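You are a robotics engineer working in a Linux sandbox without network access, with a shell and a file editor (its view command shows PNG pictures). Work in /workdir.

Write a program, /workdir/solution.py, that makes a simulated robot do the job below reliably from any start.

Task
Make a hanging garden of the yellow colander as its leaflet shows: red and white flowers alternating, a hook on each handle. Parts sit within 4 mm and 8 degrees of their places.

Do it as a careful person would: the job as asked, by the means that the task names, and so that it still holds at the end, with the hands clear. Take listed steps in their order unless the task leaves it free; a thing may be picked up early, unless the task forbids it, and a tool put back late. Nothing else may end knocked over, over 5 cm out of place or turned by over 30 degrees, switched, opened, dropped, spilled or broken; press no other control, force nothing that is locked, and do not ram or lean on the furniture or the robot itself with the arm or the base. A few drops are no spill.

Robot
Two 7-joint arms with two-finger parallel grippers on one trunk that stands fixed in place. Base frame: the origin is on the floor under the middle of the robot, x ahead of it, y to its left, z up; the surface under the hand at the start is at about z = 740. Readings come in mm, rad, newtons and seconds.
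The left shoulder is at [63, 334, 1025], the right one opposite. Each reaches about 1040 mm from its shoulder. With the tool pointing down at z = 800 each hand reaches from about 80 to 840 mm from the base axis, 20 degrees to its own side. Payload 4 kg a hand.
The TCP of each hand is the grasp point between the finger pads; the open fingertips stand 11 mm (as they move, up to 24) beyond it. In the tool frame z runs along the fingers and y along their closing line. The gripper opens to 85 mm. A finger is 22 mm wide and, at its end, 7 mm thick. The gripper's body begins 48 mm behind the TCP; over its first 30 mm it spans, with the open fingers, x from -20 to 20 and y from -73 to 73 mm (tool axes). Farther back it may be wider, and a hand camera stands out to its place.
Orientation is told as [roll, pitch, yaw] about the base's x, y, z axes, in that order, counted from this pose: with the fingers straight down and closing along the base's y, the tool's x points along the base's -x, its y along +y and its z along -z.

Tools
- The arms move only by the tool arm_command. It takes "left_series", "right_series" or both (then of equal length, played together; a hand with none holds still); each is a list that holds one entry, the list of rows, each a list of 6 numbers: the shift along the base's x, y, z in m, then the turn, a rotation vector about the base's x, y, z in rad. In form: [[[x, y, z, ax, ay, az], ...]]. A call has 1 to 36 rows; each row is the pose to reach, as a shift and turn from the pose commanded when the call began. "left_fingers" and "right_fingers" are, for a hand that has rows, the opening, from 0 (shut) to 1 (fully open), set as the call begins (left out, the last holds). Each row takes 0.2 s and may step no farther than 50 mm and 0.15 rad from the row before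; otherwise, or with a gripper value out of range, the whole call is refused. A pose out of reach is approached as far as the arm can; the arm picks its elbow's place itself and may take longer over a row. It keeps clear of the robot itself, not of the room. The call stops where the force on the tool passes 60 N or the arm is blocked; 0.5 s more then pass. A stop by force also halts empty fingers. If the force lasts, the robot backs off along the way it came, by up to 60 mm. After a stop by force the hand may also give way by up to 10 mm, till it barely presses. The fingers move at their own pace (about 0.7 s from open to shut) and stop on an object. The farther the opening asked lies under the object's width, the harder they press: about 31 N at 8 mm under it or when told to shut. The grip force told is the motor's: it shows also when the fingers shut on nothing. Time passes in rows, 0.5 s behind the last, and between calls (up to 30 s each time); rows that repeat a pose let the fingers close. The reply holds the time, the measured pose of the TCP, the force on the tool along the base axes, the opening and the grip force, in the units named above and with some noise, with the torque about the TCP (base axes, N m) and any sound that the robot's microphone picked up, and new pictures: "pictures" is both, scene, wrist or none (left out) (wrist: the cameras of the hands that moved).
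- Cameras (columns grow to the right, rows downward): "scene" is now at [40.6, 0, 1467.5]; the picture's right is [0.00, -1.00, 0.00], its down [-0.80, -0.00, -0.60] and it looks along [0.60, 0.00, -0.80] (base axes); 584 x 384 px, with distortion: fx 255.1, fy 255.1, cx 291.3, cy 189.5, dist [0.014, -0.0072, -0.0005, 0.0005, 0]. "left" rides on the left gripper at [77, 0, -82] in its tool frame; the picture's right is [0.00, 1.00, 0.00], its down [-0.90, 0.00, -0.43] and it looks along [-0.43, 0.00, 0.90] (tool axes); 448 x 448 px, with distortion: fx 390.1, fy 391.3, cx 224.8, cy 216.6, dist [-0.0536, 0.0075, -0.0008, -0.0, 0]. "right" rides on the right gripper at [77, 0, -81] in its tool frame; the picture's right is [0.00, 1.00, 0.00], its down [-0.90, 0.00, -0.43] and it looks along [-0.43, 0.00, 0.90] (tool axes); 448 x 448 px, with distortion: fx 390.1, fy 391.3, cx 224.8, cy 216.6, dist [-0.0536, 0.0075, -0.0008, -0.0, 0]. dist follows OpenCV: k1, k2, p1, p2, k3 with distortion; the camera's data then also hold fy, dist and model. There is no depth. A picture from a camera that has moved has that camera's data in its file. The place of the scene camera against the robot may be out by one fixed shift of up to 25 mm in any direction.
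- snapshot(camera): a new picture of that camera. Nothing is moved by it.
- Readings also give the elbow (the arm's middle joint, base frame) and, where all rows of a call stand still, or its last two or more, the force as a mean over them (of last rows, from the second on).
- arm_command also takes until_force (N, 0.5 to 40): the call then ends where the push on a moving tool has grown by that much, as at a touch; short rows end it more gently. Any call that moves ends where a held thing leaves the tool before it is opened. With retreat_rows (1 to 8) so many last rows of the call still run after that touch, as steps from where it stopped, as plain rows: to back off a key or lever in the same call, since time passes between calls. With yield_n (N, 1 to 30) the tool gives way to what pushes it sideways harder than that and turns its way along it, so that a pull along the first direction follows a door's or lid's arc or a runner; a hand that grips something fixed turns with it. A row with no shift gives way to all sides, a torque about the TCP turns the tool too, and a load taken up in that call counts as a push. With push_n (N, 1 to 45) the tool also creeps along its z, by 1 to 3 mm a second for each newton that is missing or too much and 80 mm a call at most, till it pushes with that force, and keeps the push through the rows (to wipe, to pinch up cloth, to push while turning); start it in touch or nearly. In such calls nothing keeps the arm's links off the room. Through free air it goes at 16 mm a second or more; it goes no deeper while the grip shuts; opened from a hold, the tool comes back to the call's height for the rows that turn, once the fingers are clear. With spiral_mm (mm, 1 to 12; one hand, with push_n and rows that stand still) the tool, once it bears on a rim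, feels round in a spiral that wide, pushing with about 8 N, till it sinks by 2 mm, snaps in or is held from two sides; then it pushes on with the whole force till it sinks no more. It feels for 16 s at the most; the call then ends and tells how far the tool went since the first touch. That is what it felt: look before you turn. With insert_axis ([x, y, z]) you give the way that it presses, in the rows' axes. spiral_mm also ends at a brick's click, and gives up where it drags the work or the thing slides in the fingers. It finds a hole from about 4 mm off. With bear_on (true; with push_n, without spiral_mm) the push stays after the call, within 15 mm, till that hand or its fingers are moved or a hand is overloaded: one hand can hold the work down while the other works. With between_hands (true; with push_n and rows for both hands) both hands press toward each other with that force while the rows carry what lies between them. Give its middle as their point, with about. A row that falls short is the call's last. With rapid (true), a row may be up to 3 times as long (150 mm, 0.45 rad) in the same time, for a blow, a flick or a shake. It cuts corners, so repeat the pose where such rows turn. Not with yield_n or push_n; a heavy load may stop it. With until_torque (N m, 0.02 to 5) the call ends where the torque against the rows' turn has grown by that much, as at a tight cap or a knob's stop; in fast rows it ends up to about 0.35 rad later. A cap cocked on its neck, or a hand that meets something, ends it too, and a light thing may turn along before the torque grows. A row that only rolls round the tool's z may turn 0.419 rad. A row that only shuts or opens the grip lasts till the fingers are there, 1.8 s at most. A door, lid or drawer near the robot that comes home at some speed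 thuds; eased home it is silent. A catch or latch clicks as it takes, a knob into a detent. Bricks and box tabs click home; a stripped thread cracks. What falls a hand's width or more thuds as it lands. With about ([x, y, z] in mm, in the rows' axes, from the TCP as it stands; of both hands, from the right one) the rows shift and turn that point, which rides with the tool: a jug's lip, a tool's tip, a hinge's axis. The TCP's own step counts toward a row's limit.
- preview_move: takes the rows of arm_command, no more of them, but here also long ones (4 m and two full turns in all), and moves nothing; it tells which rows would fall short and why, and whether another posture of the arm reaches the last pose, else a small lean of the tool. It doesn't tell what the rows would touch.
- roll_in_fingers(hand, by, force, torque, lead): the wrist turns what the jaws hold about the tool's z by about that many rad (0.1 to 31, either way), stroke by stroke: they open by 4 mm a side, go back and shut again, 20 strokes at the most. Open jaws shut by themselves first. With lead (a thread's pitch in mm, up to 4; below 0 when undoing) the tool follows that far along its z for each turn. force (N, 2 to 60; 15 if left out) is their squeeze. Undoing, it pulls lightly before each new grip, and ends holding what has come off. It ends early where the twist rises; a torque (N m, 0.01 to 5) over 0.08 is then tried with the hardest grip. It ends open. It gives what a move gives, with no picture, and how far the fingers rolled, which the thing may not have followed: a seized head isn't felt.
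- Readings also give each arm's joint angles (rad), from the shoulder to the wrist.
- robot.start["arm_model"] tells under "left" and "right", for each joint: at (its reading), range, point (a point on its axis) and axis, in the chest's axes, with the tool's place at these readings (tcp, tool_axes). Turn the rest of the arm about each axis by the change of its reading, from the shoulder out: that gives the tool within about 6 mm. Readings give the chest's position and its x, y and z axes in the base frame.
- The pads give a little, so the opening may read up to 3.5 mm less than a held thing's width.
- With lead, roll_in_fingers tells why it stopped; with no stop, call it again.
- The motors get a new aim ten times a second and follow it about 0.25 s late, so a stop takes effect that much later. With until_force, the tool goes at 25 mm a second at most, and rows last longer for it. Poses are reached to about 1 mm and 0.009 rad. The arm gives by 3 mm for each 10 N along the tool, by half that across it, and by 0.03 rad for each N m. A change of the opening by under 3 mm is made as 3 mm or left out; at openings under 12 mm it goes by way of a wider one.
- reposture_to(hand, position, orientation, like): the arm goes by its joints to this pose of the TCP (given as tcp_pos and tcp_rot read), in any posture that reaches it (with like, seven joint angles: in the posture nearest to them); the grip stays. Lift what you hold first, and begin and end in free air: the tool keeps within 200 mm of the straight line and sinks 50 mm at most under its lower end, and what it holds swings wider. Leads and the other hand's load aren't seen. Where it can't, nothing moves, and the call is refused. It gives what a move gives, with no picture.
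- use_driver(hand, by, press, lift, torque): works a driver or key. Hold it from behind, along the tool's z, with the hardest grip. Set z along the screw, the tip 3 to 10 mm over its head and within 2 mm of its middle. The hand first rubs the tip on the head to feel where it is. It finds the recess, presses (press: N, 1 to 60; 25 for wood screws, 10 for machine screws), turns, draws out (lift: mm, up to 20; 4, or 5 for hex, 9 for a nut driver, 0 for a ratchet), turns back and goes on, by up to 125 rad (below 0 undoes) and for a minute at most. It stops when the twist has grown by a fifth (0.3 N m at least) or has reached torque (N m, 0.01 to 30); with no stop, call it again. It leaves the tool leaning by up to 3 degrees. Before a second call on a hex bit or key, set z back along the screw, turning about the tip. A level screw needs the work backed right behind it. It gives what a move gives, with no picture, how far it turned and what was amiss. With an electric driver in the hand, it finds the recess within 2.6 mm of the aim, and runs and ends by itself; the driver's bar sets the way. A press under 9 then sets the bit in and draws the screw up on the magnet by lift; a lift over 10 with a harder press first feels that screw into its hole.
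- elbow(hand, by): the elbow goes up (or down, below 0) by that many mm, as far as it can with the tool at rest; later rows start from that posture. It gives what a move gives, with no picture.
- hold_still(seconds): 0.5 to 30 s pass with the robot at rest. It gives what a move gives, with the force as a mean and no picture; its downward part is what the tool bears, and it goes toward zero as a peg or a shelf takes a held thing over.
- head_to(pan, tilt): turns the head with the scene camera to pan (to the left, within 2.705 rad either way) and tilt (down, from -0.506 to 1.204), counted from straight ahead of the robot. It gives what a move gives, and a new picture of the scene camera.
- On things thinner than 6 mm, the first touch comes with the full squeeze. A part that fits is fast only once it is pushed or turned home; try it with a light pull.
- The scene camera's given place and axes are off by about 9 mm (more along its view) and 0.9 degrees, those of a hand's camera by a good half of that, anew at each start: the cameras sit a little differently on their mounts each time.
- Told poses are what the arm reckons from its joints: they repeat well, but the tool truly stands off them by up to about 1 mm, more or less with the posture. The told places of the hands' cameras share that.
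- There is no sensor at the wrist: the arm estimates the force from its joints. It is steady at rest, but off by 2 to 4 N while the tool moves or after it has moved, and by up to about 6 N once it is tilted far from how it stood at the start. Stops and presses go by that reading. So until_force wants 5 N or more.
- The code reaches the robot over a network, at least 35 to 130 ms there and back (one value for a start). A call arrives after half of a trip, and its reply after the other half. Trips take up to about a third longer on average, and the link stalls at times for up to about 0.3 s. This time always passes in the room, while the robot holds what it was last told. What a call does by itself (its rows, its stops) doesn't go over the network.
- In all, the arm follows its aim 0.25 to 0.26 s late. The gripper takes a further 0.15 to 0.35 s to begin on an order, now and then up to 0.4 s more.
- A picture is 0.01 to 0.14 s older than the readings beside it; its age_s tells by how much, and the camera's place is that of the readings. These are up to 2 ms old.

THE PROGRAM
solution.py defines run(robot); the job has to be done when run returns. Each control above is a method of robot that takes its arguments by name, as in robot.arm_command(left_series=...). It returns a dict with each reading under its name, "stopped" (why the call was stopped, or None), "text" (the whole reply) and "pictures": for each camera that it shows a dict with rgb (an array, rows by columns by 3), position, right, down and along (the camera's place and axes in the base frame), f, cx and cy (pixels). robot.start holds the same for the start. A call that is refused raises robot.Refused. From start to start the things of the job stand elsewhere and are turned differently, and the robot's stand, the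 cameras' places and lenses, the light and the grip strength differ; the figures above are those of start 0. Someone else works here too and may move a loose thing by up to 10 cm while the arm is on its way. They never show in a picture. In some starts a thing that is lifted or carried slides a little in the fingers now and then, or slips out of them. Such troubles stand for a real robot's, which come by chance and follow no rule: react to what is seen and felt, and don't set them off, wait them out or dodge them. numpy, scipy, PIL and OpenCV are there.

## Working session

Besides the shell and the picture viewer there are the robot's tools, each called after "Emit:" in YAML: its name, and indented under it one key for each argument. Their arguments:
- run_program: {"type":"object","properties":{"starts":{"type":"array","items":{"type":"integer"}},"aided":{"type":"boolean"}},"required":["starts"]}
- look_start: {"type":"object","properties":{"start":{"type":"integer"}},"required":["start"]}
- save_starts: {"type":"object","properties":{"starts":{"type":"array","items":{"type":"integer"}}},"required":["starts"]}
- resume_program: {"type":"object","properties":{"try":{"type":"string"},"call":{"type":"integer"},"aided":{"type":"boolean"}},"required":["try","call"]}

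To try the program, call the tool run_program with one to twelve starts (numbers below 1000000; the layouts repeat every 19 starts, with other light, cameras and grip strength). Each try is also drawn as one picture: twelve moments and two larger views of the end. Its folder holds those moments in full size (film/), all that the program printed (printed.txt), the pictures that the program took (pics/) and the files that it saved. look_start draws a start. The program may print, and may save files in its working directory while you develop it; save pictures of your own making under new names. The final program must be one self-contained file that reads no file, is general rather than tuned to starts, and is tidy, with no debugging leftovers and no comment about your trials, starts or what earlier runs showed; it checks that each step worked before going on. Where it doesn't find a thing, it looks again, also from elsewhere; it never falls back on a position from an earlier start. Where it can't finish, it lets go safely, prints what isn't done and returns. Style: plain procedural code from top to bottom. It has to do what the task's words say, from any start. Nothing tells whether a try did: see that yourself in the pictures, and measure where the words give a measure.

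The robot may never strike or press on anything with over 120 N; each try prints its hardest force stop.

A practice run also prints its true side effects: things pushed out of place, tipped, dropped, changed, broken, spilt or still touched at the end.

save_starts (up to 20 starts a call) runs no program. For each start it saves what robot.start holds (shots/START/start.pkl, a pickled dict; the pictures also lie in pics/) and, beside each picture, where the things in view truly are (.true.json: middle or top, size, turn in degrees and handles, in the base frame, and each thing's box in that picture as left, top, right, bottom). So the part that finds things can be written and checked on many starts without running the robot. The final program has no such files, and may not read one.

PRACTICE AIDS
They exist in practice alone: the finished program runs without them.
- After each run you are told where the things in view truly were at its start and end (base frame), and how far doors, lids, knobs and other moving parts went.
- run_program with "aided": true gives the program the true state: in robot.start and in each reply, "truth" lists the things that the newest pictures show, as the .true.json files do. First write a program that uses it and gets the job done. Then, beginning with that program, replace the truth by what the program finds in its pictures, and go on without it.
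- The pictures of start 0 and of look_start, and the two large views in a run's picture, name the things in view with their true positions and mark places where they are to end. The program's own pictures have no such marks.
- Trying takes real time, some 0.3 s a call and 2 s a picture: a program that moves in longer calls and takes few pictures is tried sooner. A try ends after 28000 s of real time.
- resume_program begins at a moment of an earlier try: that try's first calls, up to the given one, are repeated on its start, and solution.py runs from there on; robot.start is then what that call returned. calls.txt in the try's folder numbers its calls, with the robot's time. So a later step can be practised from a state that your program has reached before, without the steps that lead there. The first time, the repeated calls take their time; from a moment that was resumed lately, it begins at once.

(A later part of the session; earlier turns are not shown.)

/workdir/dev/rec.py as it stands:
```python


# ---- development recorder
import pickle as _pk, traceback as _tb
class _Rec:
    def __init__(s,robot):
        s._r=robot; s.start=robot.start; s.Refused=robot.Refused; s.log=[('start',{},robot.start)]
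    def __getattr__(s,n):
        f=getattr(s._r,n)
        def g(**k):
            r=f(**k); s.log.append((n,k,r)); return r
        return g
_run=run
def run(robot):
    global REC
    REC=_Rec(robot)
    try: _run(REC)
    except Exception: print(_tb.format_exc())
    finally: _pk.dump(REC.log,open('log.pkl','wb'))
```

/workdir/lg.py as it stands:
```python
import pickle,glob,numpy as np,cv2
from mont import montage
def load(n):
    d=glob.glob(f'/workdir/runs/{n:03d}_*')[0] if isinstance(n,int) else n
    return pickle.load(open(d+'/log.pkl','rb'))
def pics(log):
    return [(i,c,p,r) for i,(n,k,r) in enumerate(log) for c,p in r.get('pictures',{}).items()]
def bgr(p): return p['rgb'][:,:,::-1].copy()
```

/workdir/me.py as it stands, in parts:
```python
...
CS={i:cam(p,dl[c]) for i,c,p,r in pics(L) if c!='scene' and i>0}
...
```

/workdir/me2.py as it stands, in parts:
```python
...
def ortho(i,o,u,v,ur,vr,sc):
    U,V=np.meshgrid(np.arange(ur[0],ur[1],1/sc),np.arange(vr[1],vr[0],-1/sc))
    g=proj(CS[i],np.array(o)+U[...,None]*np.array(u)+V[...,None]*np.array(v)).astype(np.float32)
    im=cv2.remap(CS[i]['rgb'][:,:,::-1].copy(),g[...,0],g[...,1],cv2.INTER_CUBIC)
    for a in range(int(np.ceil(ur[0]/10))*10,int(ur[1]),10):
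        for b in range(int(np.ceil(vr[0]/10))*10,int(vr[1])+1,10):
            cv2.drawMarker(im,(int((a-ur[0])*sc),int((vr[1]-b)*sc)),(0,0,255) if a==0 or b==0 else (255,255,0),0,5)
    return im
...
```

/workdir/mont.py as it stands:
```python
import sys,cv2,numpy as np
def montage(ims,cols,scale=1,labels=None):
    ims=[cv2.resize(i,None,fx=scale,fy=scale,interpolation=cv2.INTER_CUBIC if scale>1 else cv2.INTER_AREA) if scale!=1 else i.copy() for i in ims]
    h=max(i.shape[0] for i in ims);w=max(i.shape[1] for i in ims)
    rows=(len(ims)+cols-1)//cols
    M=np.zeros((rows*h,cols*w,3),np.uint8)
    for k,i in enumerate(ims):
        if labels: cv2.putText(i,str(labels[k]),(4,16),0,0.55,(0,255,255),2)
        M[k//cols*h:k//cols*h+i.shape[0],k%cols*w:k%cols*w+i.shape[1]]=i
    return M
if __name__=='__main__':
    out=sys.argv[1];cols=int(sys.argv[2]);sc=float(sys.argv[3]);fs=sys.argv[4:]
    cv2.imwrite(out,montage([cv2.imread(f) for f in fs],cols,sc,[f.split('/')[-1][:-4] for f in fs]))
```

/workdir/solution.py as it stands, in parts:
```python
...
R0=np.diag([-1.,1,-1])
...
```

View /workdir/v/a.png

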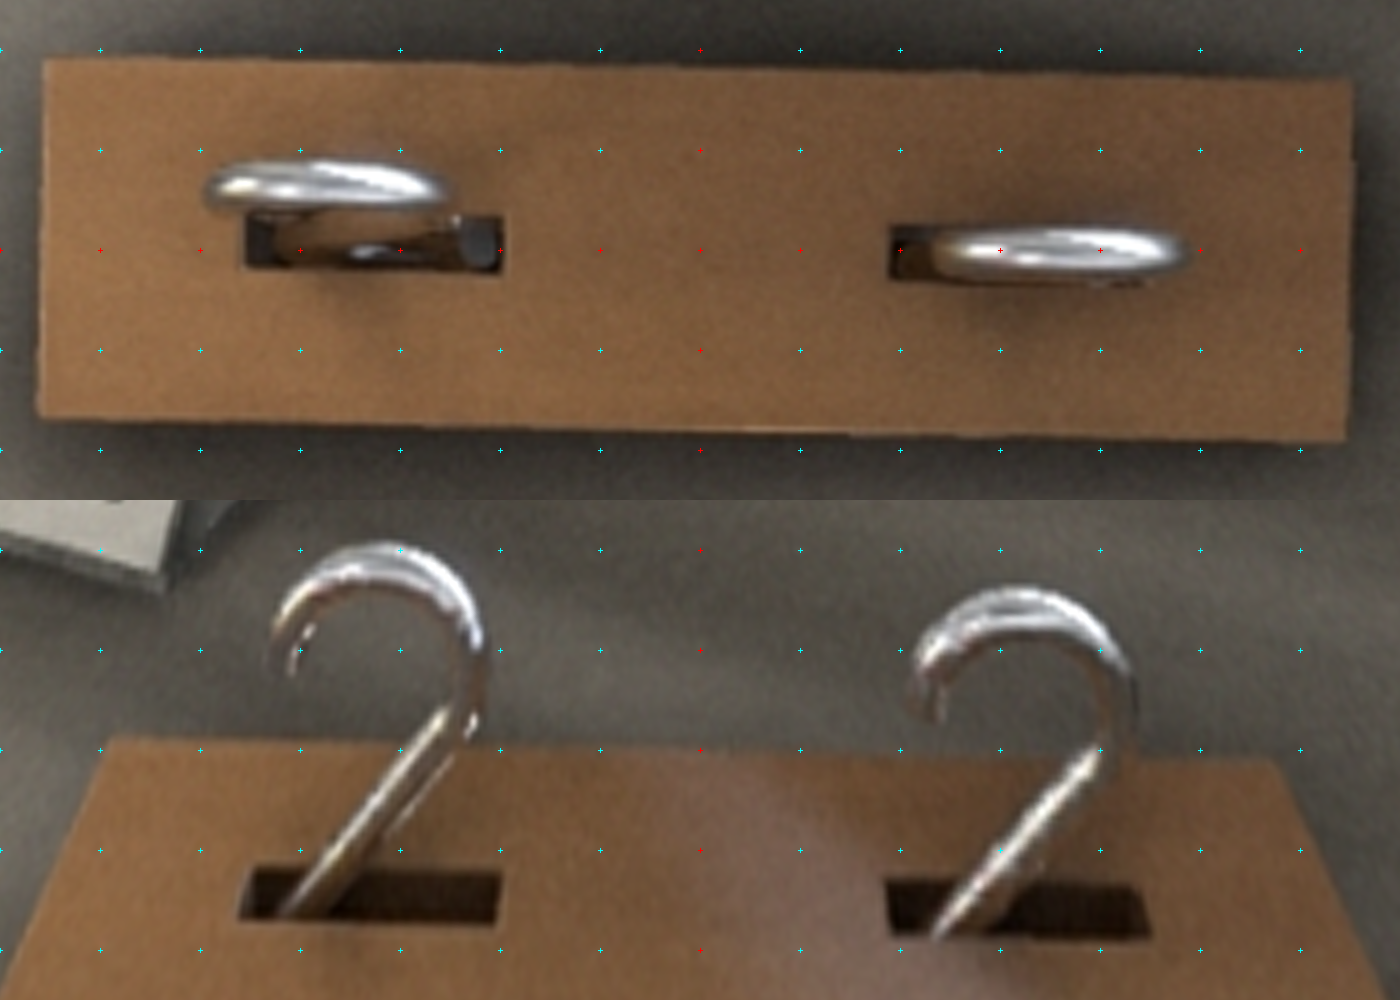

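View /workdir/v/b.png

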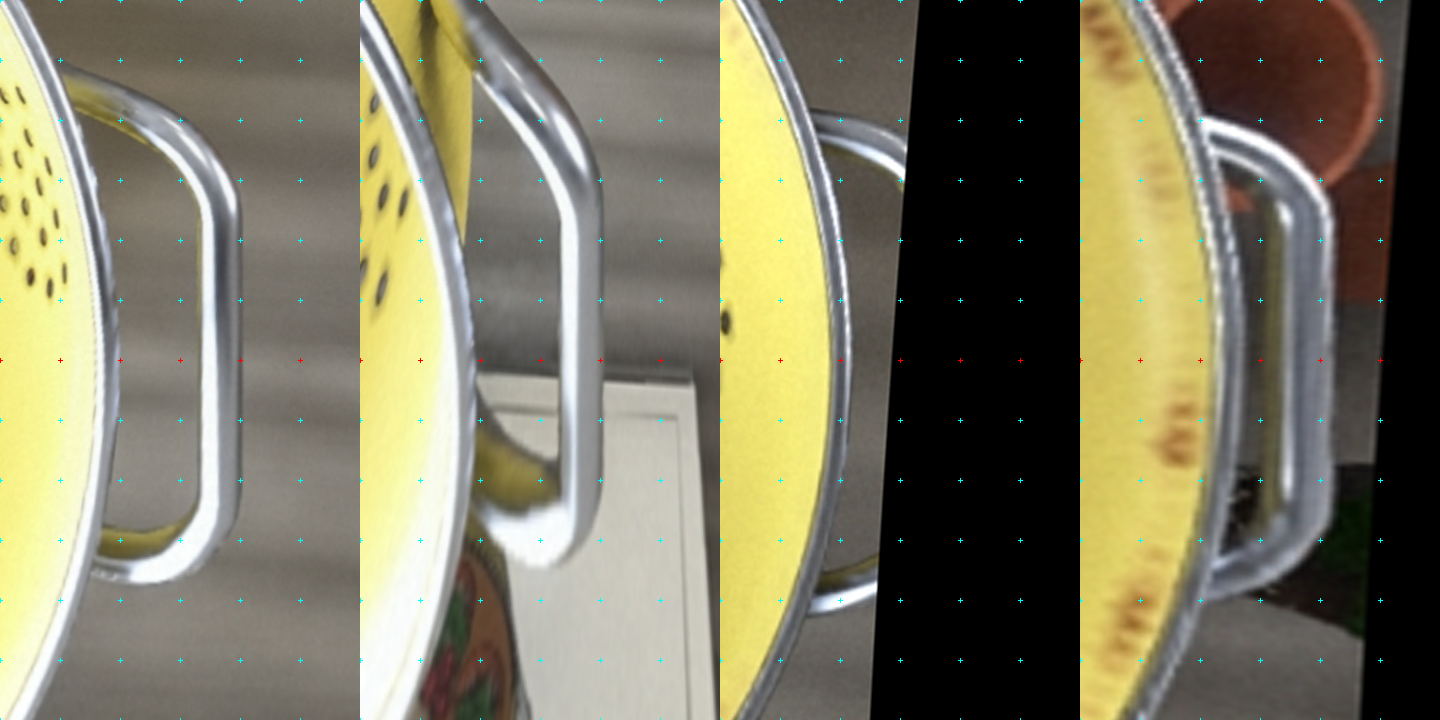

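```bash
cd /workdir/dev && cat > m0.py <<'E'
import numpy as np, cv2
from scipy.spatial.transform import Rotation as Rot
W={}
SH={'left':np.array([60.,330,1025]),'right':np.array([60.,-330,1025])}
def axes(h,p):
    c,s,cp,sp=np.cos(h),np.sin(h),np.cos(p),np.sin(p)
    return np.array([[c*cp,s,c*sp],[s*cp,-c,s*sp],[sp,0,-cp]])
def pose(hand):
    r=W['r'];return np.array(r[hand+'_tcp_pos'],float),Rot.from_euler('xyz',r[hand+'_tcp_rot']).as_matrix()@np.diag([-1.,1,-1])
def unwrap(hand,p,h):
    az=np.arctan2(*(np.asarray(p)-SH[hand])[1::-1]);return az+(h-az+np.pi)%(2*np.pi)-np.pi
def state(hand):
    p,R=pose(hand);return p,unwrap(hand,p,np.arctan2(R[0,1],-R[1,1])),np.arctan2(R[2,0],-R[2,2])
def go(hand,p,h=None,t=None,grip=None,step=35,still=1,**kw):
    p0,h0,t0=state(hand);R0=pose(hand)[1];p=np.array(p,float)
    h=h0 if h is None else unwrap(hand,p,h);t=t0 if t is None else t
    n=int(max(1,np.ceil(np.linalg.norm(p-p0)/step),np.ceil(np.hypot(h-h0,t-t0)/0.12)))
    if n>20:
        go(hand,(p+p0)/2,(h+h0)/2,(t+t0)/2,grip,step,0);return go(hand,p,h,t,None,step,still,**kw)
    rows=[[*((p-p0)*k/1000),*Rot.from_matrix(axes(h0+(h-h0)*k,t0+(t-t0)*k)@R0.T).as_rotvec()] for k in list(np.arange(1,n+1)/n)+[1]*still]
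    a={hand+'_series':[np.array(rows).tolist()]}
    if grip is not None: a[hand+'_fingers']=min(1,grip/85)
    r=W['r']=W['robot'].arm_command(**a,**kw)
    if r['stopped']: print('stopped',r['stopped'])
    return r
def fine(hand,p,h,t,**kw):
    go(hand,p,h,t,**kw)
    for i in range(2):
        if np.linalg.norm(pose(hand)[0]-p)<0.5: break
        go(hand,p,h,t)
def grip(hand,w,n=4,**kw):
    r=W['r']=W['robot'].arm_command(**{hand+'_series':[[[0.]*6]*n],hand+'_fingers':min(1,w/85)},**kw)
    print('grip',w,'->',r[hand+'_opening'],r[hand+'_gripper_force'],r[hand+'_contact_force'],r['stopped']);return r
def snap(c): return W['robot'].snapshot(camera=c)
def rep(hand,p=None,tag=''):
    r=W['r'];q,h,t=state(hand)
    print(tag,hand,q if p is None else np.round(q-p,1),round(h,3),round(t,3),'F',r[hand+'_contact_force'],'elb',r[hand+'_elbow'],r[hand+'_opening'],r.get('sound',''))
E
cat m0.py - rec.py > ../solution.py <<'E'
def run(robot):
    W['robot']=robot; W['r']=robot.start
    go('left',[450,250,1100],-2.6,0); go('right',[450,-200,1100],2.6,0)
    # outline of the left gripper from the right camera
    go('left',[480,150,1000],0,0);go('right',[480,-100,1030],-1.57,-0.9)
    rep('right');snap('right')
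    go('left',[480,150,1000],-1.57,0,grip=85);snap('right')
    grip('left',55);snap('right');grip('left',20);snap('right');grip('left',0);snap('right');grip('left',85)
    go('left',[450,300,1100],0,0)
    go('right',[450,-250,1030],0,0)
    p=np.array([356,-322,900.])
    go('right',p,0,0.0);rep('right',p)
    for d in ([0,0,0],[0,0,0],[0.5,0,0],[1,0,0],[1,1,0],[0,0,1],[5,5,-5],[0,0,0],[0,0,0]):
        go('right',p+d,0,0.0);rep('right',p+d,str(d))
    for z in (845,830,815,800):
        fine('right',[356,-322,z],0,0,grip=66);rep('right');snap('right')
        for w in range(54,3,-3):
            r=grip('right',w,2)
            if r['right_gripper_force']>3: break
        print(r['text'] if z==845 else '');snap('right')
        grip('right',66)
    go('right',p,0,0);snap('right')
E
```

```text
(no output)
```

Emit:
run_program:
  starts: [0]
  aided: true

```text
start 0: the program ran to its end; ended at 102 s after 78 calls; force stops 0; side effects: none; picture: runs/006_start0/film.png
truly, at the start (base frame, mm): yellow colander middle [560.0, 19.0, 805.0], turned -88.0 degrees; blue cup stopper middle [830.0, 306.0, 756.0], turned 171.0 degrees; cork pot disc middle [450.0, 331.0, 751.0], turned 163.0 degrees; clay watering cup middle [900.0, 300.0, 780.0], turned 84.0 degrees; round drain pad middle [749.0, 377.0, 750.0], turned -85.0 degrees; white flower plug middle [687.0, -425.0, 788.0], turned -122.0 degrees; red flower plug middle [356.0, -322.0, 788.0], turned -10.0 degrees; little clay pot middle [471.0, -536.0, 767.0], turned -153.0 degrees; white flower plug middle [493.0, -325.0, 788.0], turned -171.0 degrees; little clay pot middle [586.0, -457.0, 767.0], turned 167.0 degrees; red flower plug middle [524.0, -229.0, 788.0], turned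 -61.0 degrees; little clay pot middle [601.0, -273.0, 767.0], turned -90.0 degrees; large steel hook middle [748.0, -278.0, 770.0], turned -72.0 degrees; little clay pot middle [628.0, -188.0, 767.0], turned 120.0 degrees; red flower plug middle [747.0, -12.0, 788.0], turned 85.0 degrees; little clay pot middle [574.0, -369.0, 767.0], turned 85.0 degrees
truly, at the end (base frame, mm): yellow colander middle [560.0, 19.0, 805.0], turned -88.0 degrees; blue cup stopper middle [830.0, 306.0, 756.0], turned 171.0 degrees; cork pot disc middle [450.0, 331.0, 751.0], turned 163.0 degrees; clay watering cup middle [900.0, 300.0, 780.0], turned 84.0 degrees; round drain pad middle [749.0, 377.0, 750.0], turned -85.0 degrees; white flower plug middle [687.0, -425.0, 788.0], turned -122.0 degrees; red flower plug middle [356.0, -321.0, 788.0], turned -15.0 degrees; little clay pot middle [471.0, -536.0, 767.0], turned -153.0 degrees; white flower plug middle [493.0, -325.0, 788.0], turned -171.0 degrees; little clay pot middle [586.0, -457.0, 767.0], turned 167.0 degrees; red flower plug middle [524.0, -229.0, 788.0], turned -61.0 degrees; little clay pot middle [601.0, -273.0, 767.0], turned -90.0 degrees; little clay pot middle [628.0, -188.0, 767.0], turned 120.0 degrees; red flower plug middle [747.0, -12.0, 788.0], turned 85.0 degrees; little clay pot middle [574.0, -369.0, 767.0], turned 85.0 degrees; little clay pot middle [402.0, -178.0, 767.0], turned 92.0 degrees
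t [ 356.3 -321.6  845.1] 0.0 -0.002 F [-1.1, 0.7, 2.0] elb [196.2, -361.0, 1422.1] 66.0 
grip 54 -> 54.5 0.0 [-1.2, 0.7, 2.0] None
grip 51 -> 51.2 0.1 [-1.2, 0.7, 2.0] None
grip 48 -> 48.5 0.1 [-1.2, 0.7, 2.0] None
grip 45 -> 45.2 0.0 [-1.2, 0.7, 2.0] None
grip 42 -> 42.2 0.1 [-1.2, 0.5, 2.1] None
grip 39 -> 39.6 0.5 [-1.1, 0.7, 2.9] None
grip 36 -> 36.3 2.4 [-1.2, 0.3, 4.1] None
grip 33 -> 34.3 5.0 [-0.5, 0.7, 3.7] None
time_s: 61.7
left_tcp_pos: [449.8, 300.0, 1100.0]
left_tcp_rot: [0.0, 0.004, -3.138]
left_contact_force: [2.0, 0.5, 0.0]
left_mean force: [1.98, 0.39, -0.02]
left_moment: [-0.12, 0.09, 0.13]
left_opening: 85.1
left_gripper_force: 0.0
left_joint angles: [0.531, 0.192, 0.574, 1.496, -0.105, 1.48, 0.038]
left_elbow: [134.8, 292.7, 1437.0]
right_tcp_pos: [356.4, -321.7, 846.0]
right_tcp_rot: [-0.005, 0.0, 3.14]
right_contact_force: [-0.5, 0.7, 3.7]
right_mean force: [-0.6, 0.57, 3.96]
right_moment: [-0.12, -0.1, 0.06]
right_opening: 34.3
right_gripper_force: 5.0
right_joint angles: [-0.199, 0.339, -0.271, 2.265, 0.159, 0.553, -0.194]
right_elbow: [194.0, -363.0, 1422.1]
right joints allow a turn about the tool's z of: [4.538, -4.712]
chest position: [-0.2, 0.0, 1024.8]
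chest axes: [[1.0, 0.0, 0.0], [0.0, 1.0, 0.0], [0.0, 0.0, 1.0]]
head pan, tilt: [0.0, 0.929]
grip 66 -> 65.7 0.0 [-0.6, 1.0, 1.3] None
 right [ 355.8 -321.7  829.7] -0.002 0.0 F [-0.6, 0.2, 1.7] elb [211.9, -361.1, 1416.0] 65.7 
grip 54 -> 54.1 0.2 [-0.5, 0.9, 1.4] None
grip 51 -> 50.8 0.0 [-0.5, 0.9, 1.4] None
grip 48 -> 47.9 0.1 [-0.5, 1.0, 1.4] None
grip 45 -> 45.2 1.3 [-0.5, 1.0, 1.7] None
grip 42 -> 42.9 1.5 [-0.6, 1.0, 2.1] None
grip 39 -> 39.9 3.2 [-0.5, 1.1, 2.5] None

grip 66 -> 65.7 0.1 [-0.5, 1.0, 1.4] None
 right [ 355.9 -322.6  814.8] -0.002 0.0 F [-0.3, 1.0, 1.6] elb [227.8, -363.1, 1408.9] 66.0 
grip 54 -> 54.1 0.0 [-0.3, 0.9, 1.8] None
grip 51 -> 50.8 0.0 [-0.3, 0.9, 1.7] None
grip 48 -> 47.9 0.2 [-0.3, 0.9, 1.7] None
grip 45 -> 45.2 0.5 [-0.3, 0.9, 2.2] None
grip 42 -> 42.9 1.4 [-0.4, 0.9, 2.6] None
grip 39 -> 39.9 3.3 [-0.5, 0.8, 2.9] None

grip 66 -> 65.7 0.0 [-0.3, 0.8, 1.8] None
 right [ 356.3 -321.5  799.3] -0.002 0.0 F [-0.4, -0.2, 1.0] elb [246.1, -357.9, 1401.0] 65.7 
grip 54 -> 53.5 0.2 [0.0, 0.3, 0.7] None
grip 51 -> 50.8 0.1 [0.1, 0.3, 0.6] None
grip 48 -> 47.5 0.1 [0.0, 0.3, 0.7] None
grip 45 -> 45.2 0.7 [0.0, 0.1, 0.9] None
grip 42 -> 42.2 1.3 [-0.2, 0.1, 0.8] None
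grip 39 -> 39.9 3.4 [-0.2, 0.2, 1.7] None

grip 66 -> 66.3 0.0 [-0.1, 0.1, 0.5] None
```

```bash
cd /workdir; head -19 runs/006_start0/printed.txt; python3 -c "
from lg import *
L=load(6);P=pics(L)[3:]
cv2.imwrite('v/a.png',montage([bgr(p) for i,c,p,r in P],5,0.85,[i for i,c,p,r in P]))
"
```

```text
 right [ 479.5 -100.2 1030.1] -1.564 -0.905 F [-2.5, -0.1, 0.2] elb [229.1, -371.0, 1408.0] 85.1 
grip 55 -> 55.1 0.1 [1.8, 0.6, -0.5] None
grip 20 -> 20.5 0.0 [2.0, 0.7, -0.6] None
grip 0 -> 0.0 22.3 [1.9, 0.6, -0.5] None
grip 85 -> 85.1 0.0 [1.9, 0.6, -0.6] None
 right [-0.4  0.4  0.1] 0.0 -0.001 F [-1.0, 1.1, 0.6] elb [140.9, -351.9, 1436.9] 85.1 
[0, 0, 0] right [ 0.7 -0.8  0.1] 0.0 -0.001 F [-0.8, 0.7, 0.2] elb [141.9, -352.1, 1437.1] 85.1 
[0, 0, 0] right [-0.3  0.3 -0.1] -0.002 0.007 F [-0.1, -0.1, 0.9] elb [139.1, -352.0, 1438.1] 85.1 
[0.5, 0, 0] right [0.3 0.2 0.2] -0.001 -0.001 F [-0.8, -1.0, 0.9] elb [142.0, -352.0, 1437.0] 85.1 
[1, 0, 0] right [-0.2  0.3  0.2] -0.002 -0.002 F [-0.9, -0.7, 0.8] elb [142.1, -353.2, 1437.1] 85.1 
[1, 1, 0] right [-0.4 -0.5 -1. ] -0.001 -0.002 F [-0.8, -0.5, 1.0] elb [143.0, -351.8, 1437.0] 85.1 
[0, 0, 1] right [0.6 0.3 0.6] -0.003 0.0 F [-0.6, -0.4, 0.7] elb [139.8, -351.9, 1436.9] 85.1 
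[5, 5, -5] right [-0.5 -0.7 -0.4] -0.002 -0.002 F [-0.9, -0.1, 1.4] elb [149.9, -353.0, 1435.1] 85.1 
[0, 0, 0] right [0.4 0.  0.6] 0.007 0.0 F [-0.1, 1.2, -0.1] elb [141.1, -352.2, 1436.9] 85.1 
[0, 0, 0] right [ 0.4  0.2 -0.5] -0.002 -0.002 F [-0.2, 1.1, 0.6] elb [142.0, -351.8, 1437.0] 85.1 
 right [ 356.3 -321.6  845.1] 0.0 -0.002 F [-1.1, 0.7, 2.0] elb [196.2, -361.0, 1422.1] 66.0 
grip 54 -> 54.5 0.0 [-1.2, 0.7, 2.0] None
grip 51 -> 51.2 0.1 [-1.2, 0.7, 2.0] None
grip 48 -> 48.5 0.1 [-1.2, 0.7, 2.0] None
```

View /workdir/v/a.png

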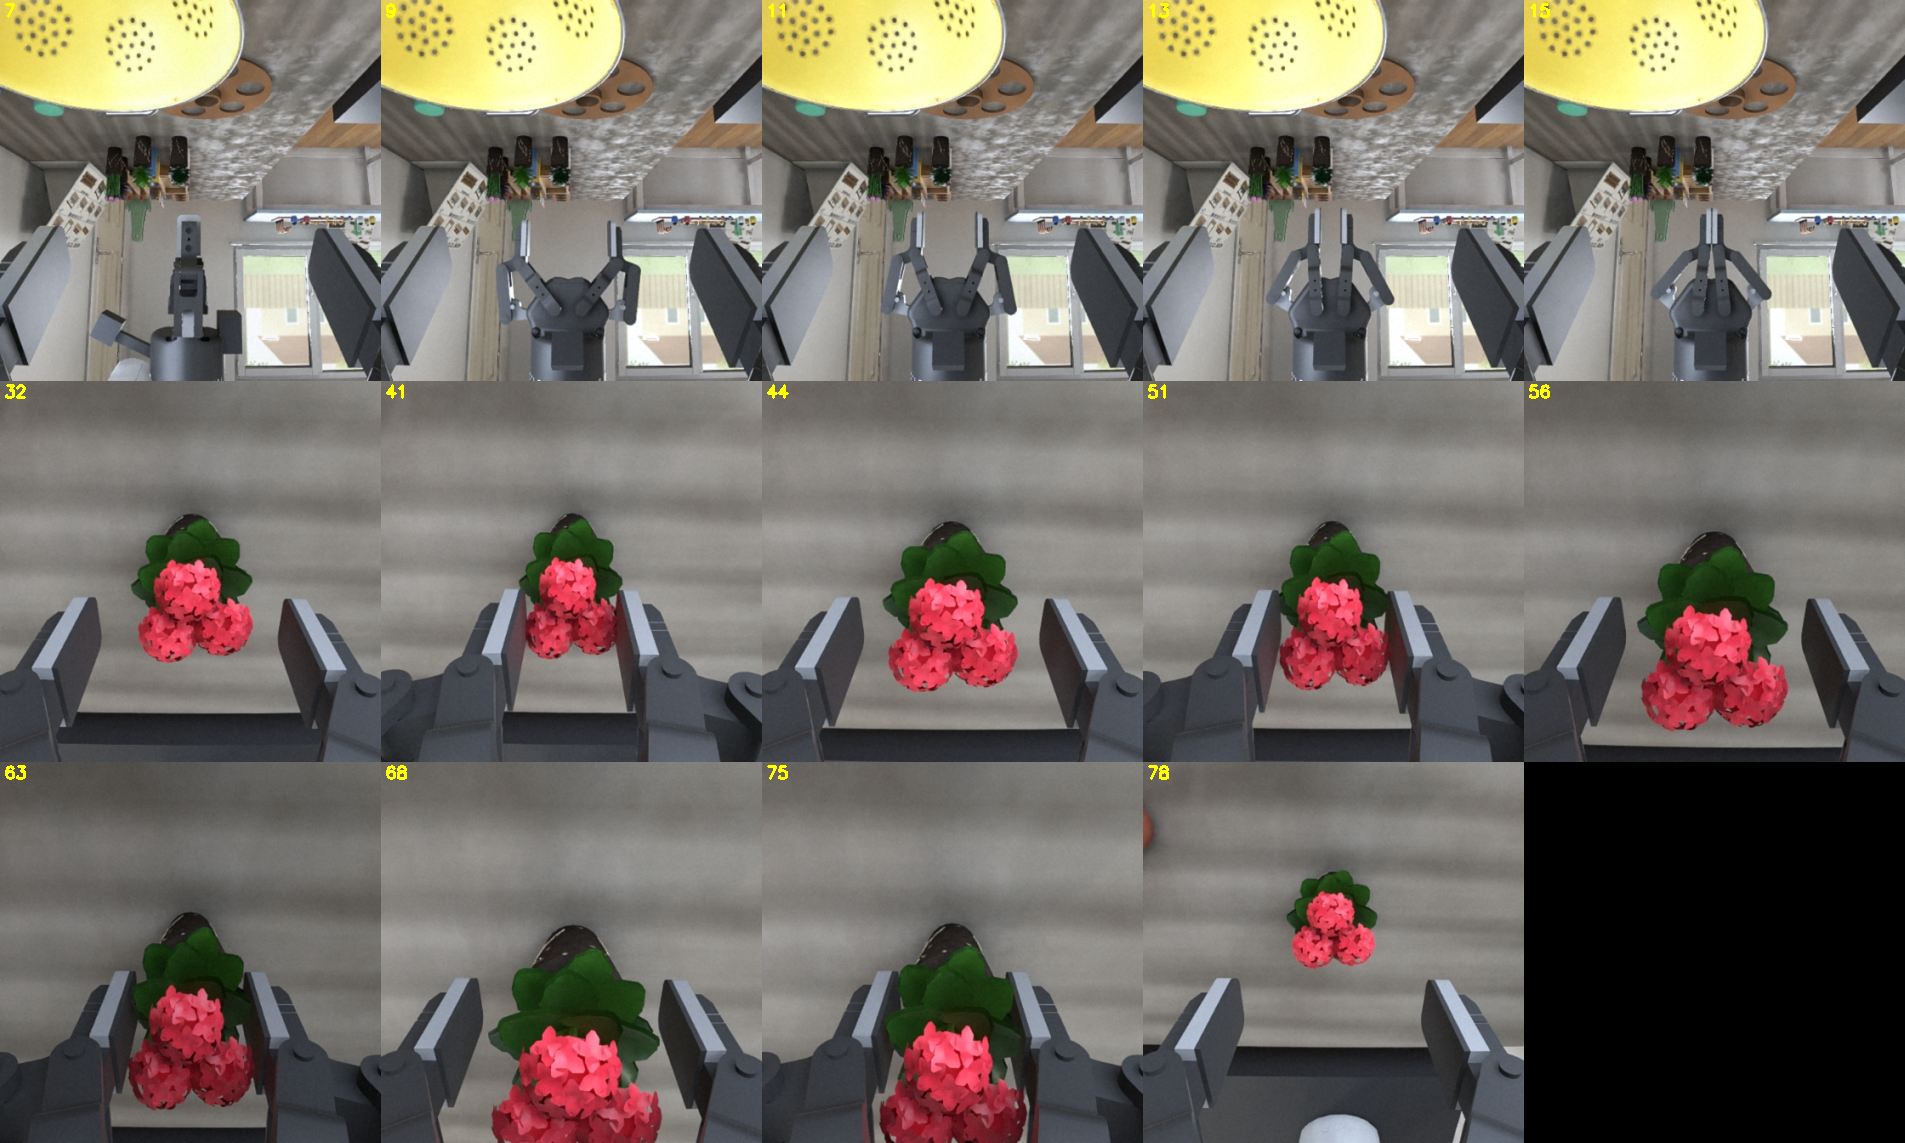

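```bash
cd /workdir; cat > me3.py <<'E'
from me2 import *
L=load(6);CS.clear();CS.update({i:cam(p,dl[c]) for i,c,p,r in pics(L) if c!='scene' and i>0})
ims=[ortho(i,[480,150,1000],[1,0,0],[0,0,1],(-110,90) if i==7 else (-90,10),(-40,170),4) for i in (7,9,11,15)]
cv2.imwrite('v/a.png',np.hstack(ims))
E
python3 me3.py
```

```text
(no output)
```

View /workdir/v/a.png

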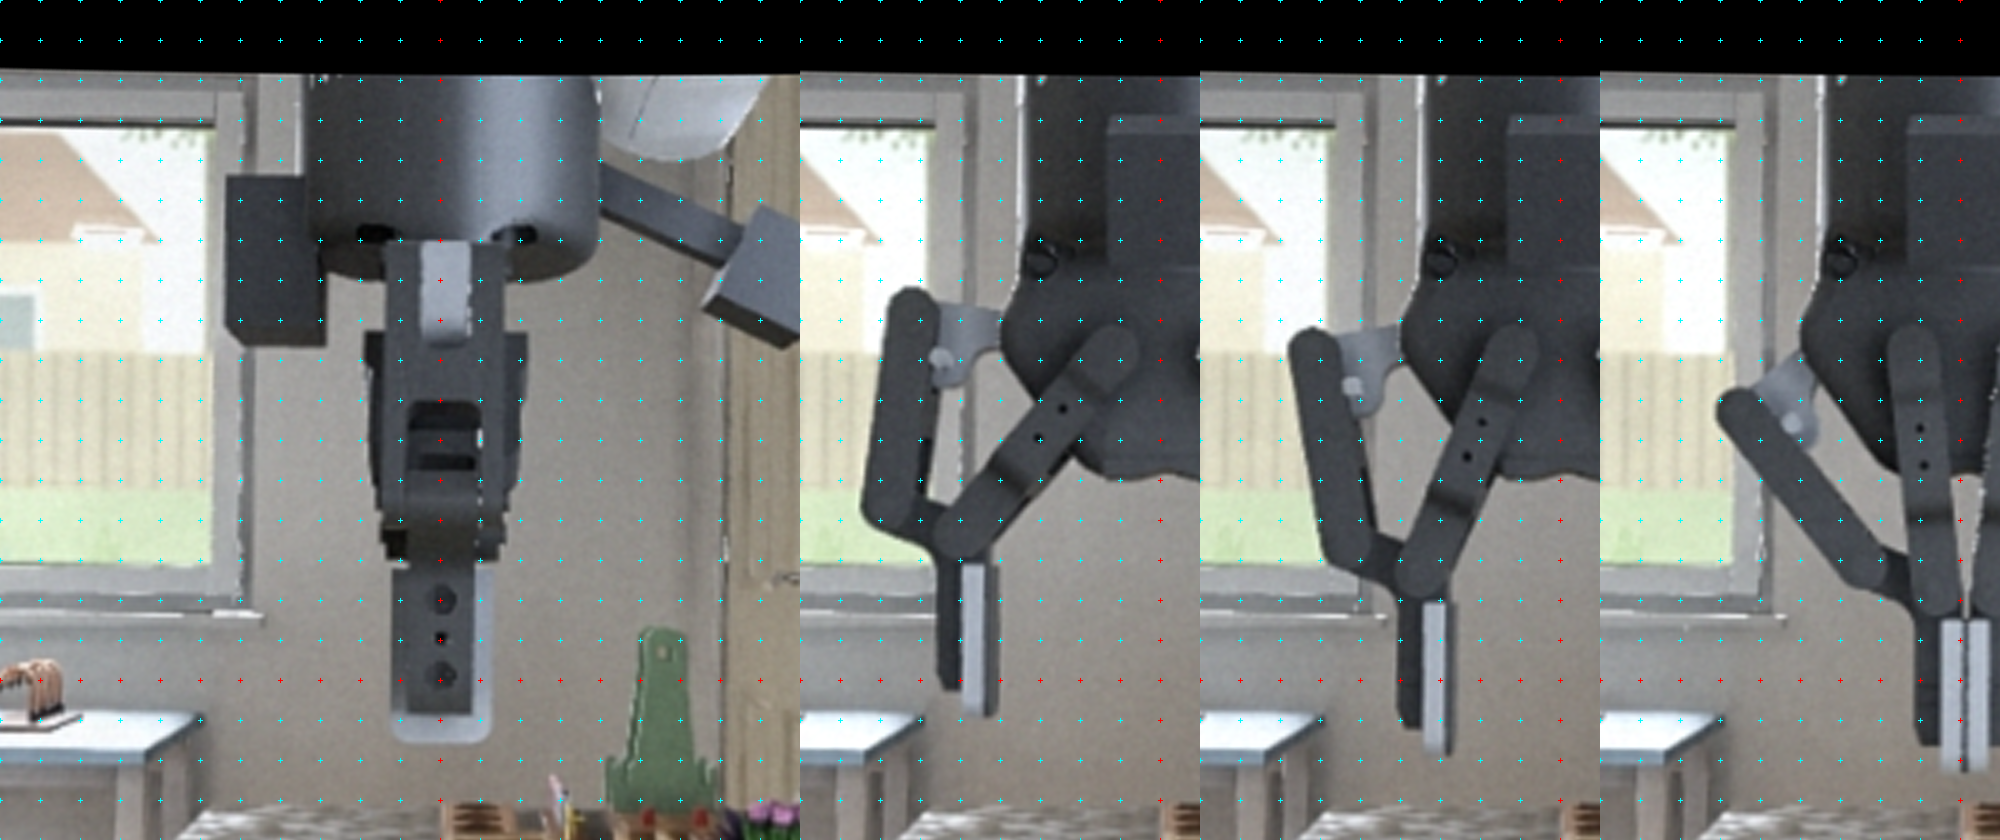

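```bash
cd /workdir/dev && cat > r1.py <<'E'
def ext(w): return 11+np.sqrt(57**2-(w/2-5)**2)-42.9
def tcp_at(xy,foot,g,low,w,h,t):
    d=(g-low-11*abs(np.sin(t)))/np.cos(t)
    return np.array([*xy,foot+g])+axes(h,t)[:,2]*(d-ext(w))
UP=np.array([0,0,1.])
def inreach(hand,p,h,t):
    p=np.array(p,float);w=p-309.5*axes(h,t)[:,2]-SH[hand];m=np.sqrt(722**2-w[2]**2);d=np.hypot(*w[:2])
    if d>m: p[:2]-=w[:2]*(1-m/d)
    return p
def travel(hand,p,h,t,z,**k):
    q,h0,t0=state(hand)
    if q[2]<z: go(hand,inreach(hand,[q[0],q[1],z],h0,t0),still=0)
    go(hand,inreach(hand,[p[0],p[1],max(z,p[2])],h,t),h,t,**k)
def job(hand,name,xy,g,low,w,opn,cl,h,t,xy2,foot2,h2,zs,hov):
    p=tcp_at(xy,740,g,low,w,h,t)
    travel(hand,p,h,t,zs,grip=opn);snap(hand)
    fine(hand,p+UP*50,h,t);snap(hand)
    go(hand,p,h,t,step=10,until_force=8);rep(hand,p,name+' at')
    grip(hand,cl,5);snap(hand)
    go(hand,p+UP*60,h,t,step=15);rep(hand,None,'lifted');snap(hand)
    p=tcp_at(xy2,foot2,g,low,w,h2,t)
    travel(hand,p,h2,t,zs);snap(hand)
    fine(hand,p+UP*hov,h2,t);rep(hand,p,'hover');snap(hand)
    go(hand,p-UP*3,h2,t,step=4,until_force=6);rep(hand,p,'down');snap(hand)
    grip(hand,opn,4)
    go(hand,p+UP*hov,h2,t,step=15);snap(hand)
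    print([(x['name'],x['centre'],x['yaw'],x['tilt'],x['foot_top_z']) for x in snap(hand)['truth'] if np.hypot(x['centre'][0]-xy2[0],x['centre'][1]-xy2[1])<20 and name in x['name']])
C=np.array([559.5,18.8]);Y=np.radians(-88.05)
def hole(k): a=Y+np.pi/6+k*np.pi/3;return C+77.5*np.array([np.cos(a),np.sin(a)])
def park(hand):
    sg=1 if hand=='left' else -1
    travel(hand,[400,sg*380,1080],0,0,1030,grip=85)
E
cat m0.py r1.py - rec.py > ../solution.py <<'E'
def run(robot):
    W['robot']=robot; W['r']=robot.start
    park('right');park('left')
    job('left','pad',[749,377],13,3,54,72,47,0,0.3,C,769.6,-0.5,950,120)
    job('left','disc',[450,331],17,9,52,72,44,0,0.1,C,861,np.radians(-11),950,30)
    job('left','cup',[899.5,300],72,62,49,66,41,0,0.52,C,821,-0.5,1000,80)
    park('left')
    pots=[(628,-188),(601,-273),(574,-369),(586,-457),(471,-536),(402,-178)]
    for k,xy,h in zip([2,3,1,4,0,5],pots,[0,0,0,0,-0.3,0]):
        job('right','pot',xy,49,40,52,68,45,h,0.35,hole(k),826,0.5,980,60)
E
```

```text
(no output)
```

Emit:
run_program:
  starts: [0]
  aided: true

```text
start 0: the program ran to its end; ended at 280 s after 220 calls; force stops 0; side effects: none; picture: runs/007_start0/film.png
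truly, at the start (base frame, mm): yellow colander middle [560.0, 19.0, 805.0], turned -88.0 degrees; blue cup stopper middle [830.0, 306.0, 756.0], turned 171.0 degrees; cork pot disc middle [450.0, 331.0, 751.0], turned 163.0 degrees; clay watering cup middle [900.0, 300.0, 780.0], turned 84.0 degrees; round drain pad middle [749.0, 377.0, 750.0], turned -85.0 degrees; white flower plug middle [687.0, -425.0, 788.0], turned -122.0 degrees; red flower plug middle [356.0, -322.0, 788.0], turned -10.0 degrees; little clay pot middle [471.0, -536.0, 767.0], turned -153.0 degrees; white flower plug middle [493.0, -325.0, 788.0], turned -171.0 degrees; little clay pot middle [586.0, -457.0, 767.0], turned 167.0 degrees; red flower plug middle [524.0, -229.0, 788.0], turned -61.0 degrees; little clay pot middle [601.0, -273.0, 767.0], turned -90.0 degrees; large steel hook middle [748.0, -278.0, 770.0], turned -72.0 degrees; little clay pot middle [628.0, -188.0, 767.0], turned 120.0 degrees; red flower plug middle [747.0, -12.0, 788.0], turned 85.0 degrees; little clay pot middle [574.0, -369.0, 767.0], turned 85.0 degrees
truly, at the end (base frame, mm): yellow colander middle [559.0, 19.0, 805.0], turned -88.0 degrees; blue cup stopper middle [830.0, 306.0, 756.0], turned 171.0 degrees; cork pot disc middle [560.0, 19.0, 875.0], turned 153.0 degrees; clay watering cup middle [560.0, 19.0, 864.0], turned 52.0 degrees; white flower plug middle [687.0, -425.0, 788.0], turned -122.0 degrees; red flower plug middle [356.0, -322.0, 788.0], turned -10.0 degrees; little clay pot middle [462.0, -570.0, 763.0], turned 169.0 degrees; white flower plug middle [493.0, -325.0, 788.0], turned -171.0 degrees; little clay pot middle [482.0, 16.0, 857.0], turned -164.0 degrees; red flower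 plug middle [524.0, -229.0, 788.0], turned -61.0 degrees; little clay pot middle [519.0, 86.0, 857.0], turned -62.0 degrees; little clay pot middle [596.0, 88.0, 857.0], turned 148.0 degrees; red flower plug middle [747.0, -12.0, 788.0], turned 85.0 degrees; little clay pot middle [637.0, 22.0, 857.0], turned 113.0 degrees; little clay pot middle [524.0, -49.0, 857.0], turned 120.0 degrees; white flower plug middle [672.0, -518.0, 788.0], turned 152.0 degrees
 the tool changed by as much as was asked; the commanded pose now lies on the row's line, as far along as the tool got
down right [0.  0.5 4.4] 0.501 0.351 F [-2.3, 1.8, 2.3] elb [356.1, -252.1, 1312.9] 55.4 
grip 68 -> 68.6 0.0 [-2.2, 2.0, 1.6] None
[('little clay pot', [637.0, 22.0, 857.0], 113.0, 0, [830.0, 884.0])]
pot at right [-0.3  0.9 -0.4] -0.007 0.351 F [-1.6, 0.0, 2.0] elb [290.0, -470.8, 1348.0] 68.6 
grip 45 -> 55.4 30.6 [-1.5, -0.2, 2.7] None
lifted right [ 581.  -457.6  862.8] 0.001 0.349 F [-0.9, 2.3, -1.9] elb [249.1, -475.9, 1370.8] 55.4 
hover right [-0.1  0.2 60.3] 0.501 0.356 F [-0.5, 1.2, 1.5] elb [251.9, -277.9, 1396.0] 55.4 
stopped stopped in row 17 (right hand): the force on the tool changed by as much as was asked; the commanded pose now lies on the row's line, as far along as the tool got
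down right [0.3 0.1 3.5] 0.501 0.344 F [-0.6, 0.4, 2.0] elb [273.1, -255.9, 1380.2] 55.4 
grip 68 -> 68.6 0.1 [-0.5, 0.7, 1.9] None
[('little clay pot', [482.0, 16.0, 857.0], -164.0, 0, [830.0, 884.0])]
pot at right [-0.3  0.4 -0.4] -0.302 0.349 F [-0.1, 2.1, 2.0] elb [237.0, -472.1, 1378.9] 68.6 
grip 45 -> 54.8 28.9 [-0.4, 1.8, 2.3] None
stopped stopped in row 6 (right hand): the held thing left the tool; the commanded pose is now the measured one
lifted right [ 466.4 -534.5  864.1] -0.302 0.352 F [-1.7, 1.6, -2.1] elb [187.0, -447.2, 1408.0] 44.9 
hover right [ 0.4  0.2 60.2] 0.503 0.345 F [-0.7, 0.5, 1.9] elb [299.0, -300.0, 1370.0] 44.9 
stopped stopped in row 17 (right hand): the force on the tool changed by as much as was asked; the commanded pose now lies on the row's line, as far along as the tool got
down right [-0.8  0.4  4.1] 0.494 0.354 F [-1.1, -0.7, 2.0] elb [315.1, -285.9, 1356.0] 44.9 
grip 68 -> 68.6 0.1 [-0.7, -0.2, 1.0] None
[]
pot at right [ 0.   0.2 -0.2] -0.002 0.349 F [-0.8, 3.1, 1.2] elb [178.2, -149.0, 1386.0] 68.6 
grip 45 -> 56.1 31.3 [-0.6, 3.2, 1.8] None
lifted right [ 396.7 -177.9  863.5] -0.002 0.349 F [0.1, 0.9, -0.8] elb [176.9, -285.8, 1426.8] 56.1 
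hover right [-0.5  0.  60.2] 0.495 0.352 F [-1.4, 3.3, -2.4] elb [242.9, -301.9, 1403.1] 56.1 
stopped stopped in row 16 (right hand): the force on the tool changed by as much as was asked; the commanded pose now lies on the row's line, as far along as the tool got
down right [0.8 0.1 3.3] 0.495 0.354 F [-1.8, 2.8, 0.7] elb [268.1, -284.0, 1387.8] 56.1 
grip 68 -> 68.0 0.0 [-1.7, 2.8, 0.5] None
[('little clay pot', [524.0, -49.0, 857.0], 120.0, 0, [830.0, 884.0])]
```

```bash
cd /workdir; head -42 runs/007_start0/printed.txt | grep -v '^stopped' | cut -c1-150; python3 -c "
from lg import *
L=load(7);P=pics(L)[3:]
cv2.imwrite('v/a.png',montage([bgr(p) for i,c,p,r in P[:36]],9,0.5,[i for i,c,p,r in P]))
cv2.imwrite('v/b.png',montage([bgr(p) for i,c,p,r in P[54:]],9,0.5,[i for i,c,p,r in P[54:]]))
for i,(n,k,r) in enumerate(L):
    if r['stopped'] and 'held' in r['stopped']: print(i,r['text'][:80],[k for k in r if k not in L[1][2]])
    if 'sound' in r['text']: print(i,[l for l in r['text'].split('\n') if 'sound' in l])
print([x for x in L[-1][2]['truth'] if x['tilt']>5])
"
```

```text
pad at left [-0.5 -0.2  0.2] 0.002 0.302 F [0.5, 1.3, 0.8] elb [411.8, 313.0, 1255.1] 72.3 
grip 47 -> 47.9 1.5 [0.6, -0.2, 1.2] None
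lifted left [745.7 377.6 825.8] 0.001 0.302 F [0.8, 0.0, 0.7] elb [391.7, 313.0, 1283.0] 47.9 
hover left [0.000e+00 1.000e-01 1.197e+02] -0.504 0.302 F [0.4, -0.4, -0.8] elb [234.9, 180.9, 1377.1] 47.9 
down left [ 0.4  0.2 -0.2] -0.499 0.302 F [1.1, 0.6, 4.2] elb [290.9, 153.9, 1329.0] 48.5 
grip 72 -> 71.9 0.0 [1.6, -0.2, 2.6] None
[('round drain pad', [559.0, 19.0, 782.0], -112.0, 0, [772.0, 792.0])]
disc at left [-0.8 -0.3 -0.2] 0.002 0.101 F [1.0, 0.4, -0.1] elb [300.1, 293.9, 1369.1] 71.9 
grip 44 -> 50.5 18.3 [0.7, 0.4, 0.6] None
lifted left [448.6 331.1 831.2] -0.006 0.094 F [0.6, 1.5, -0.4] elb [248.1, 285.1, 1398.8] 50.5 
hover left [-0.3  0.3 30.2] -0.199 0.098 F [-0.3, 0.6, -0.1] elb [261.1, 146.0, 1344.9] 50.5 
down left [0.1 0.2 2.7] -0.188 0.107 F [0.6, -0.4, 1.3] elb [267.1, 140.0, 1338.1] 50.5 
grip 72 -> 71.6 0.1 [0.2, -0.3, 0.9] None
[('cork pot disc', [561.0, 19.0, 875.0], 153.0, 0, [864.0, 886.0])]
cup at left [-0.2  0.2 -0.7] -0.004 0.518 F [1.2, 0.3, 0.5] elb [441.0, 284.2, 1196.9] 65.7 
grip 41 -> 49.5 24.3 [2.2, 0.7, 0.3] None
lifted left [891.4 299.9 886. ] -0.005 0.519 F [1.5, 0.6, -0.2] elb [431.2, 281.0, 1218.2] 49.5 
hover left [ 0.1  0.5 80.2] -0.507 0.515 F [2.7, -0.2, -0.3] elb [179.2, 225.1, 1415.0] 49.2 
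down left [0.4 0.1 2.2] -0.5 0.527 F [1.0, -0.6, 0.1] elb [216.0, 205.0, 1395.0] 49.2 
grip 66 -> 66.3 0.1 [1.2, -0.6, -0.1] None
[('clay watering cup', [561.0, 19.0, 864.0], 53.0, 0, [824.0, 904.0])]
pot at right [-0.2 -0.2 -0.4] -0.001 0.351 F [-0.8, 1.0, 1.5] elb [346.0, -302.9, 1332.1] 68.3 
grip 45 -> 55.4 29.0 [-1.1, 1.6, 1.6] None
lifted right [ 622.8 -188.5  863.6] -0.001 0.351 F [-1.7, 2.3, -0.2] elb [317.0, -323.0, 1357.9] 55.4 
hover right [ 0.2 -0.  59.9] 0.501 0.351 F [-0.2, 1.0, 1.0] elb [334.0, -221.1, 1325.1] 55.4 
down right [-0.4 -0.   3.6] 0.502 0.349 F [-2.8, 2.8, 2.1] elb [345.1, -210.1, 1309.9] 55.4 
grip 68 -> 68.6 0.0 [-2.4, 2.9, 1.8] None
[('little clay pot', [596.0, 88.0, 857.0], 149.0, 0, [830.0, 884.0])]
pot at right [-0.6 -0.1 -0.1] 0.006 0.349 F [-0.2, 1.1, 1.3] elb [323.9, -343.0, 1353.0] 68.6 
grip 45 -> 56.1 30.3 [-1.1, -0.2, 2.1] None
lifted right [ 596.4 -273.1  863.5] -0.002 0.349 F [-1.0, 0.5, 2.3] elb [288.1, -363.0, 1377.1] 56.1 
hover right [ 0.2 -0.4 59.9] 0.502 0.349 F [-2.2, 0.4, -0.9] elb [291.1, -227.9, 1362.0] 56.1 
down right [-0.1  0.8  4. ] 0.501 0.349 F [-1.5, 2.1, 3.2] elb [303.8, -211.0, 1346.0] 56.1 
grip 68 -> 68.0 0.0 [-1.5, 2.6, 2.7] None
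[('little clay pot', [519.0, 86.0, 857.0], -62.0, 0, [830.0, 884.0])]
pot at right [0.3 0.3 0.4] 0.006 0.346 F [1.6, -0.1, 0.5] elb [300.9, -403.0, 1362.0] 68.0 
grip 45 -> 55.4 29.4 [1.6, -0.3, 0.9] None
lifted right [ 568.9 -369.4  863.7] -0.002 0.351 F [-0.4, 2.8, 0.5] elb [256.2, -414.9, 1387.0] 55.4 
183 time_s: 238.6
left_tcp_pos: [400.6, 379.4, 1080.4]
left_tcp_rot: [0.003, 0.006,  ['stopped in row 6 (right hand)']
[{'name': 'little clay pot', 'centre': [462.0, -570.0, 763.0], 'size': [56.0, 53.0, 54.0], 'yaw': 169.0, 'tilt': 76, 'foot_top_z': [719.0, 806.0]}]
```

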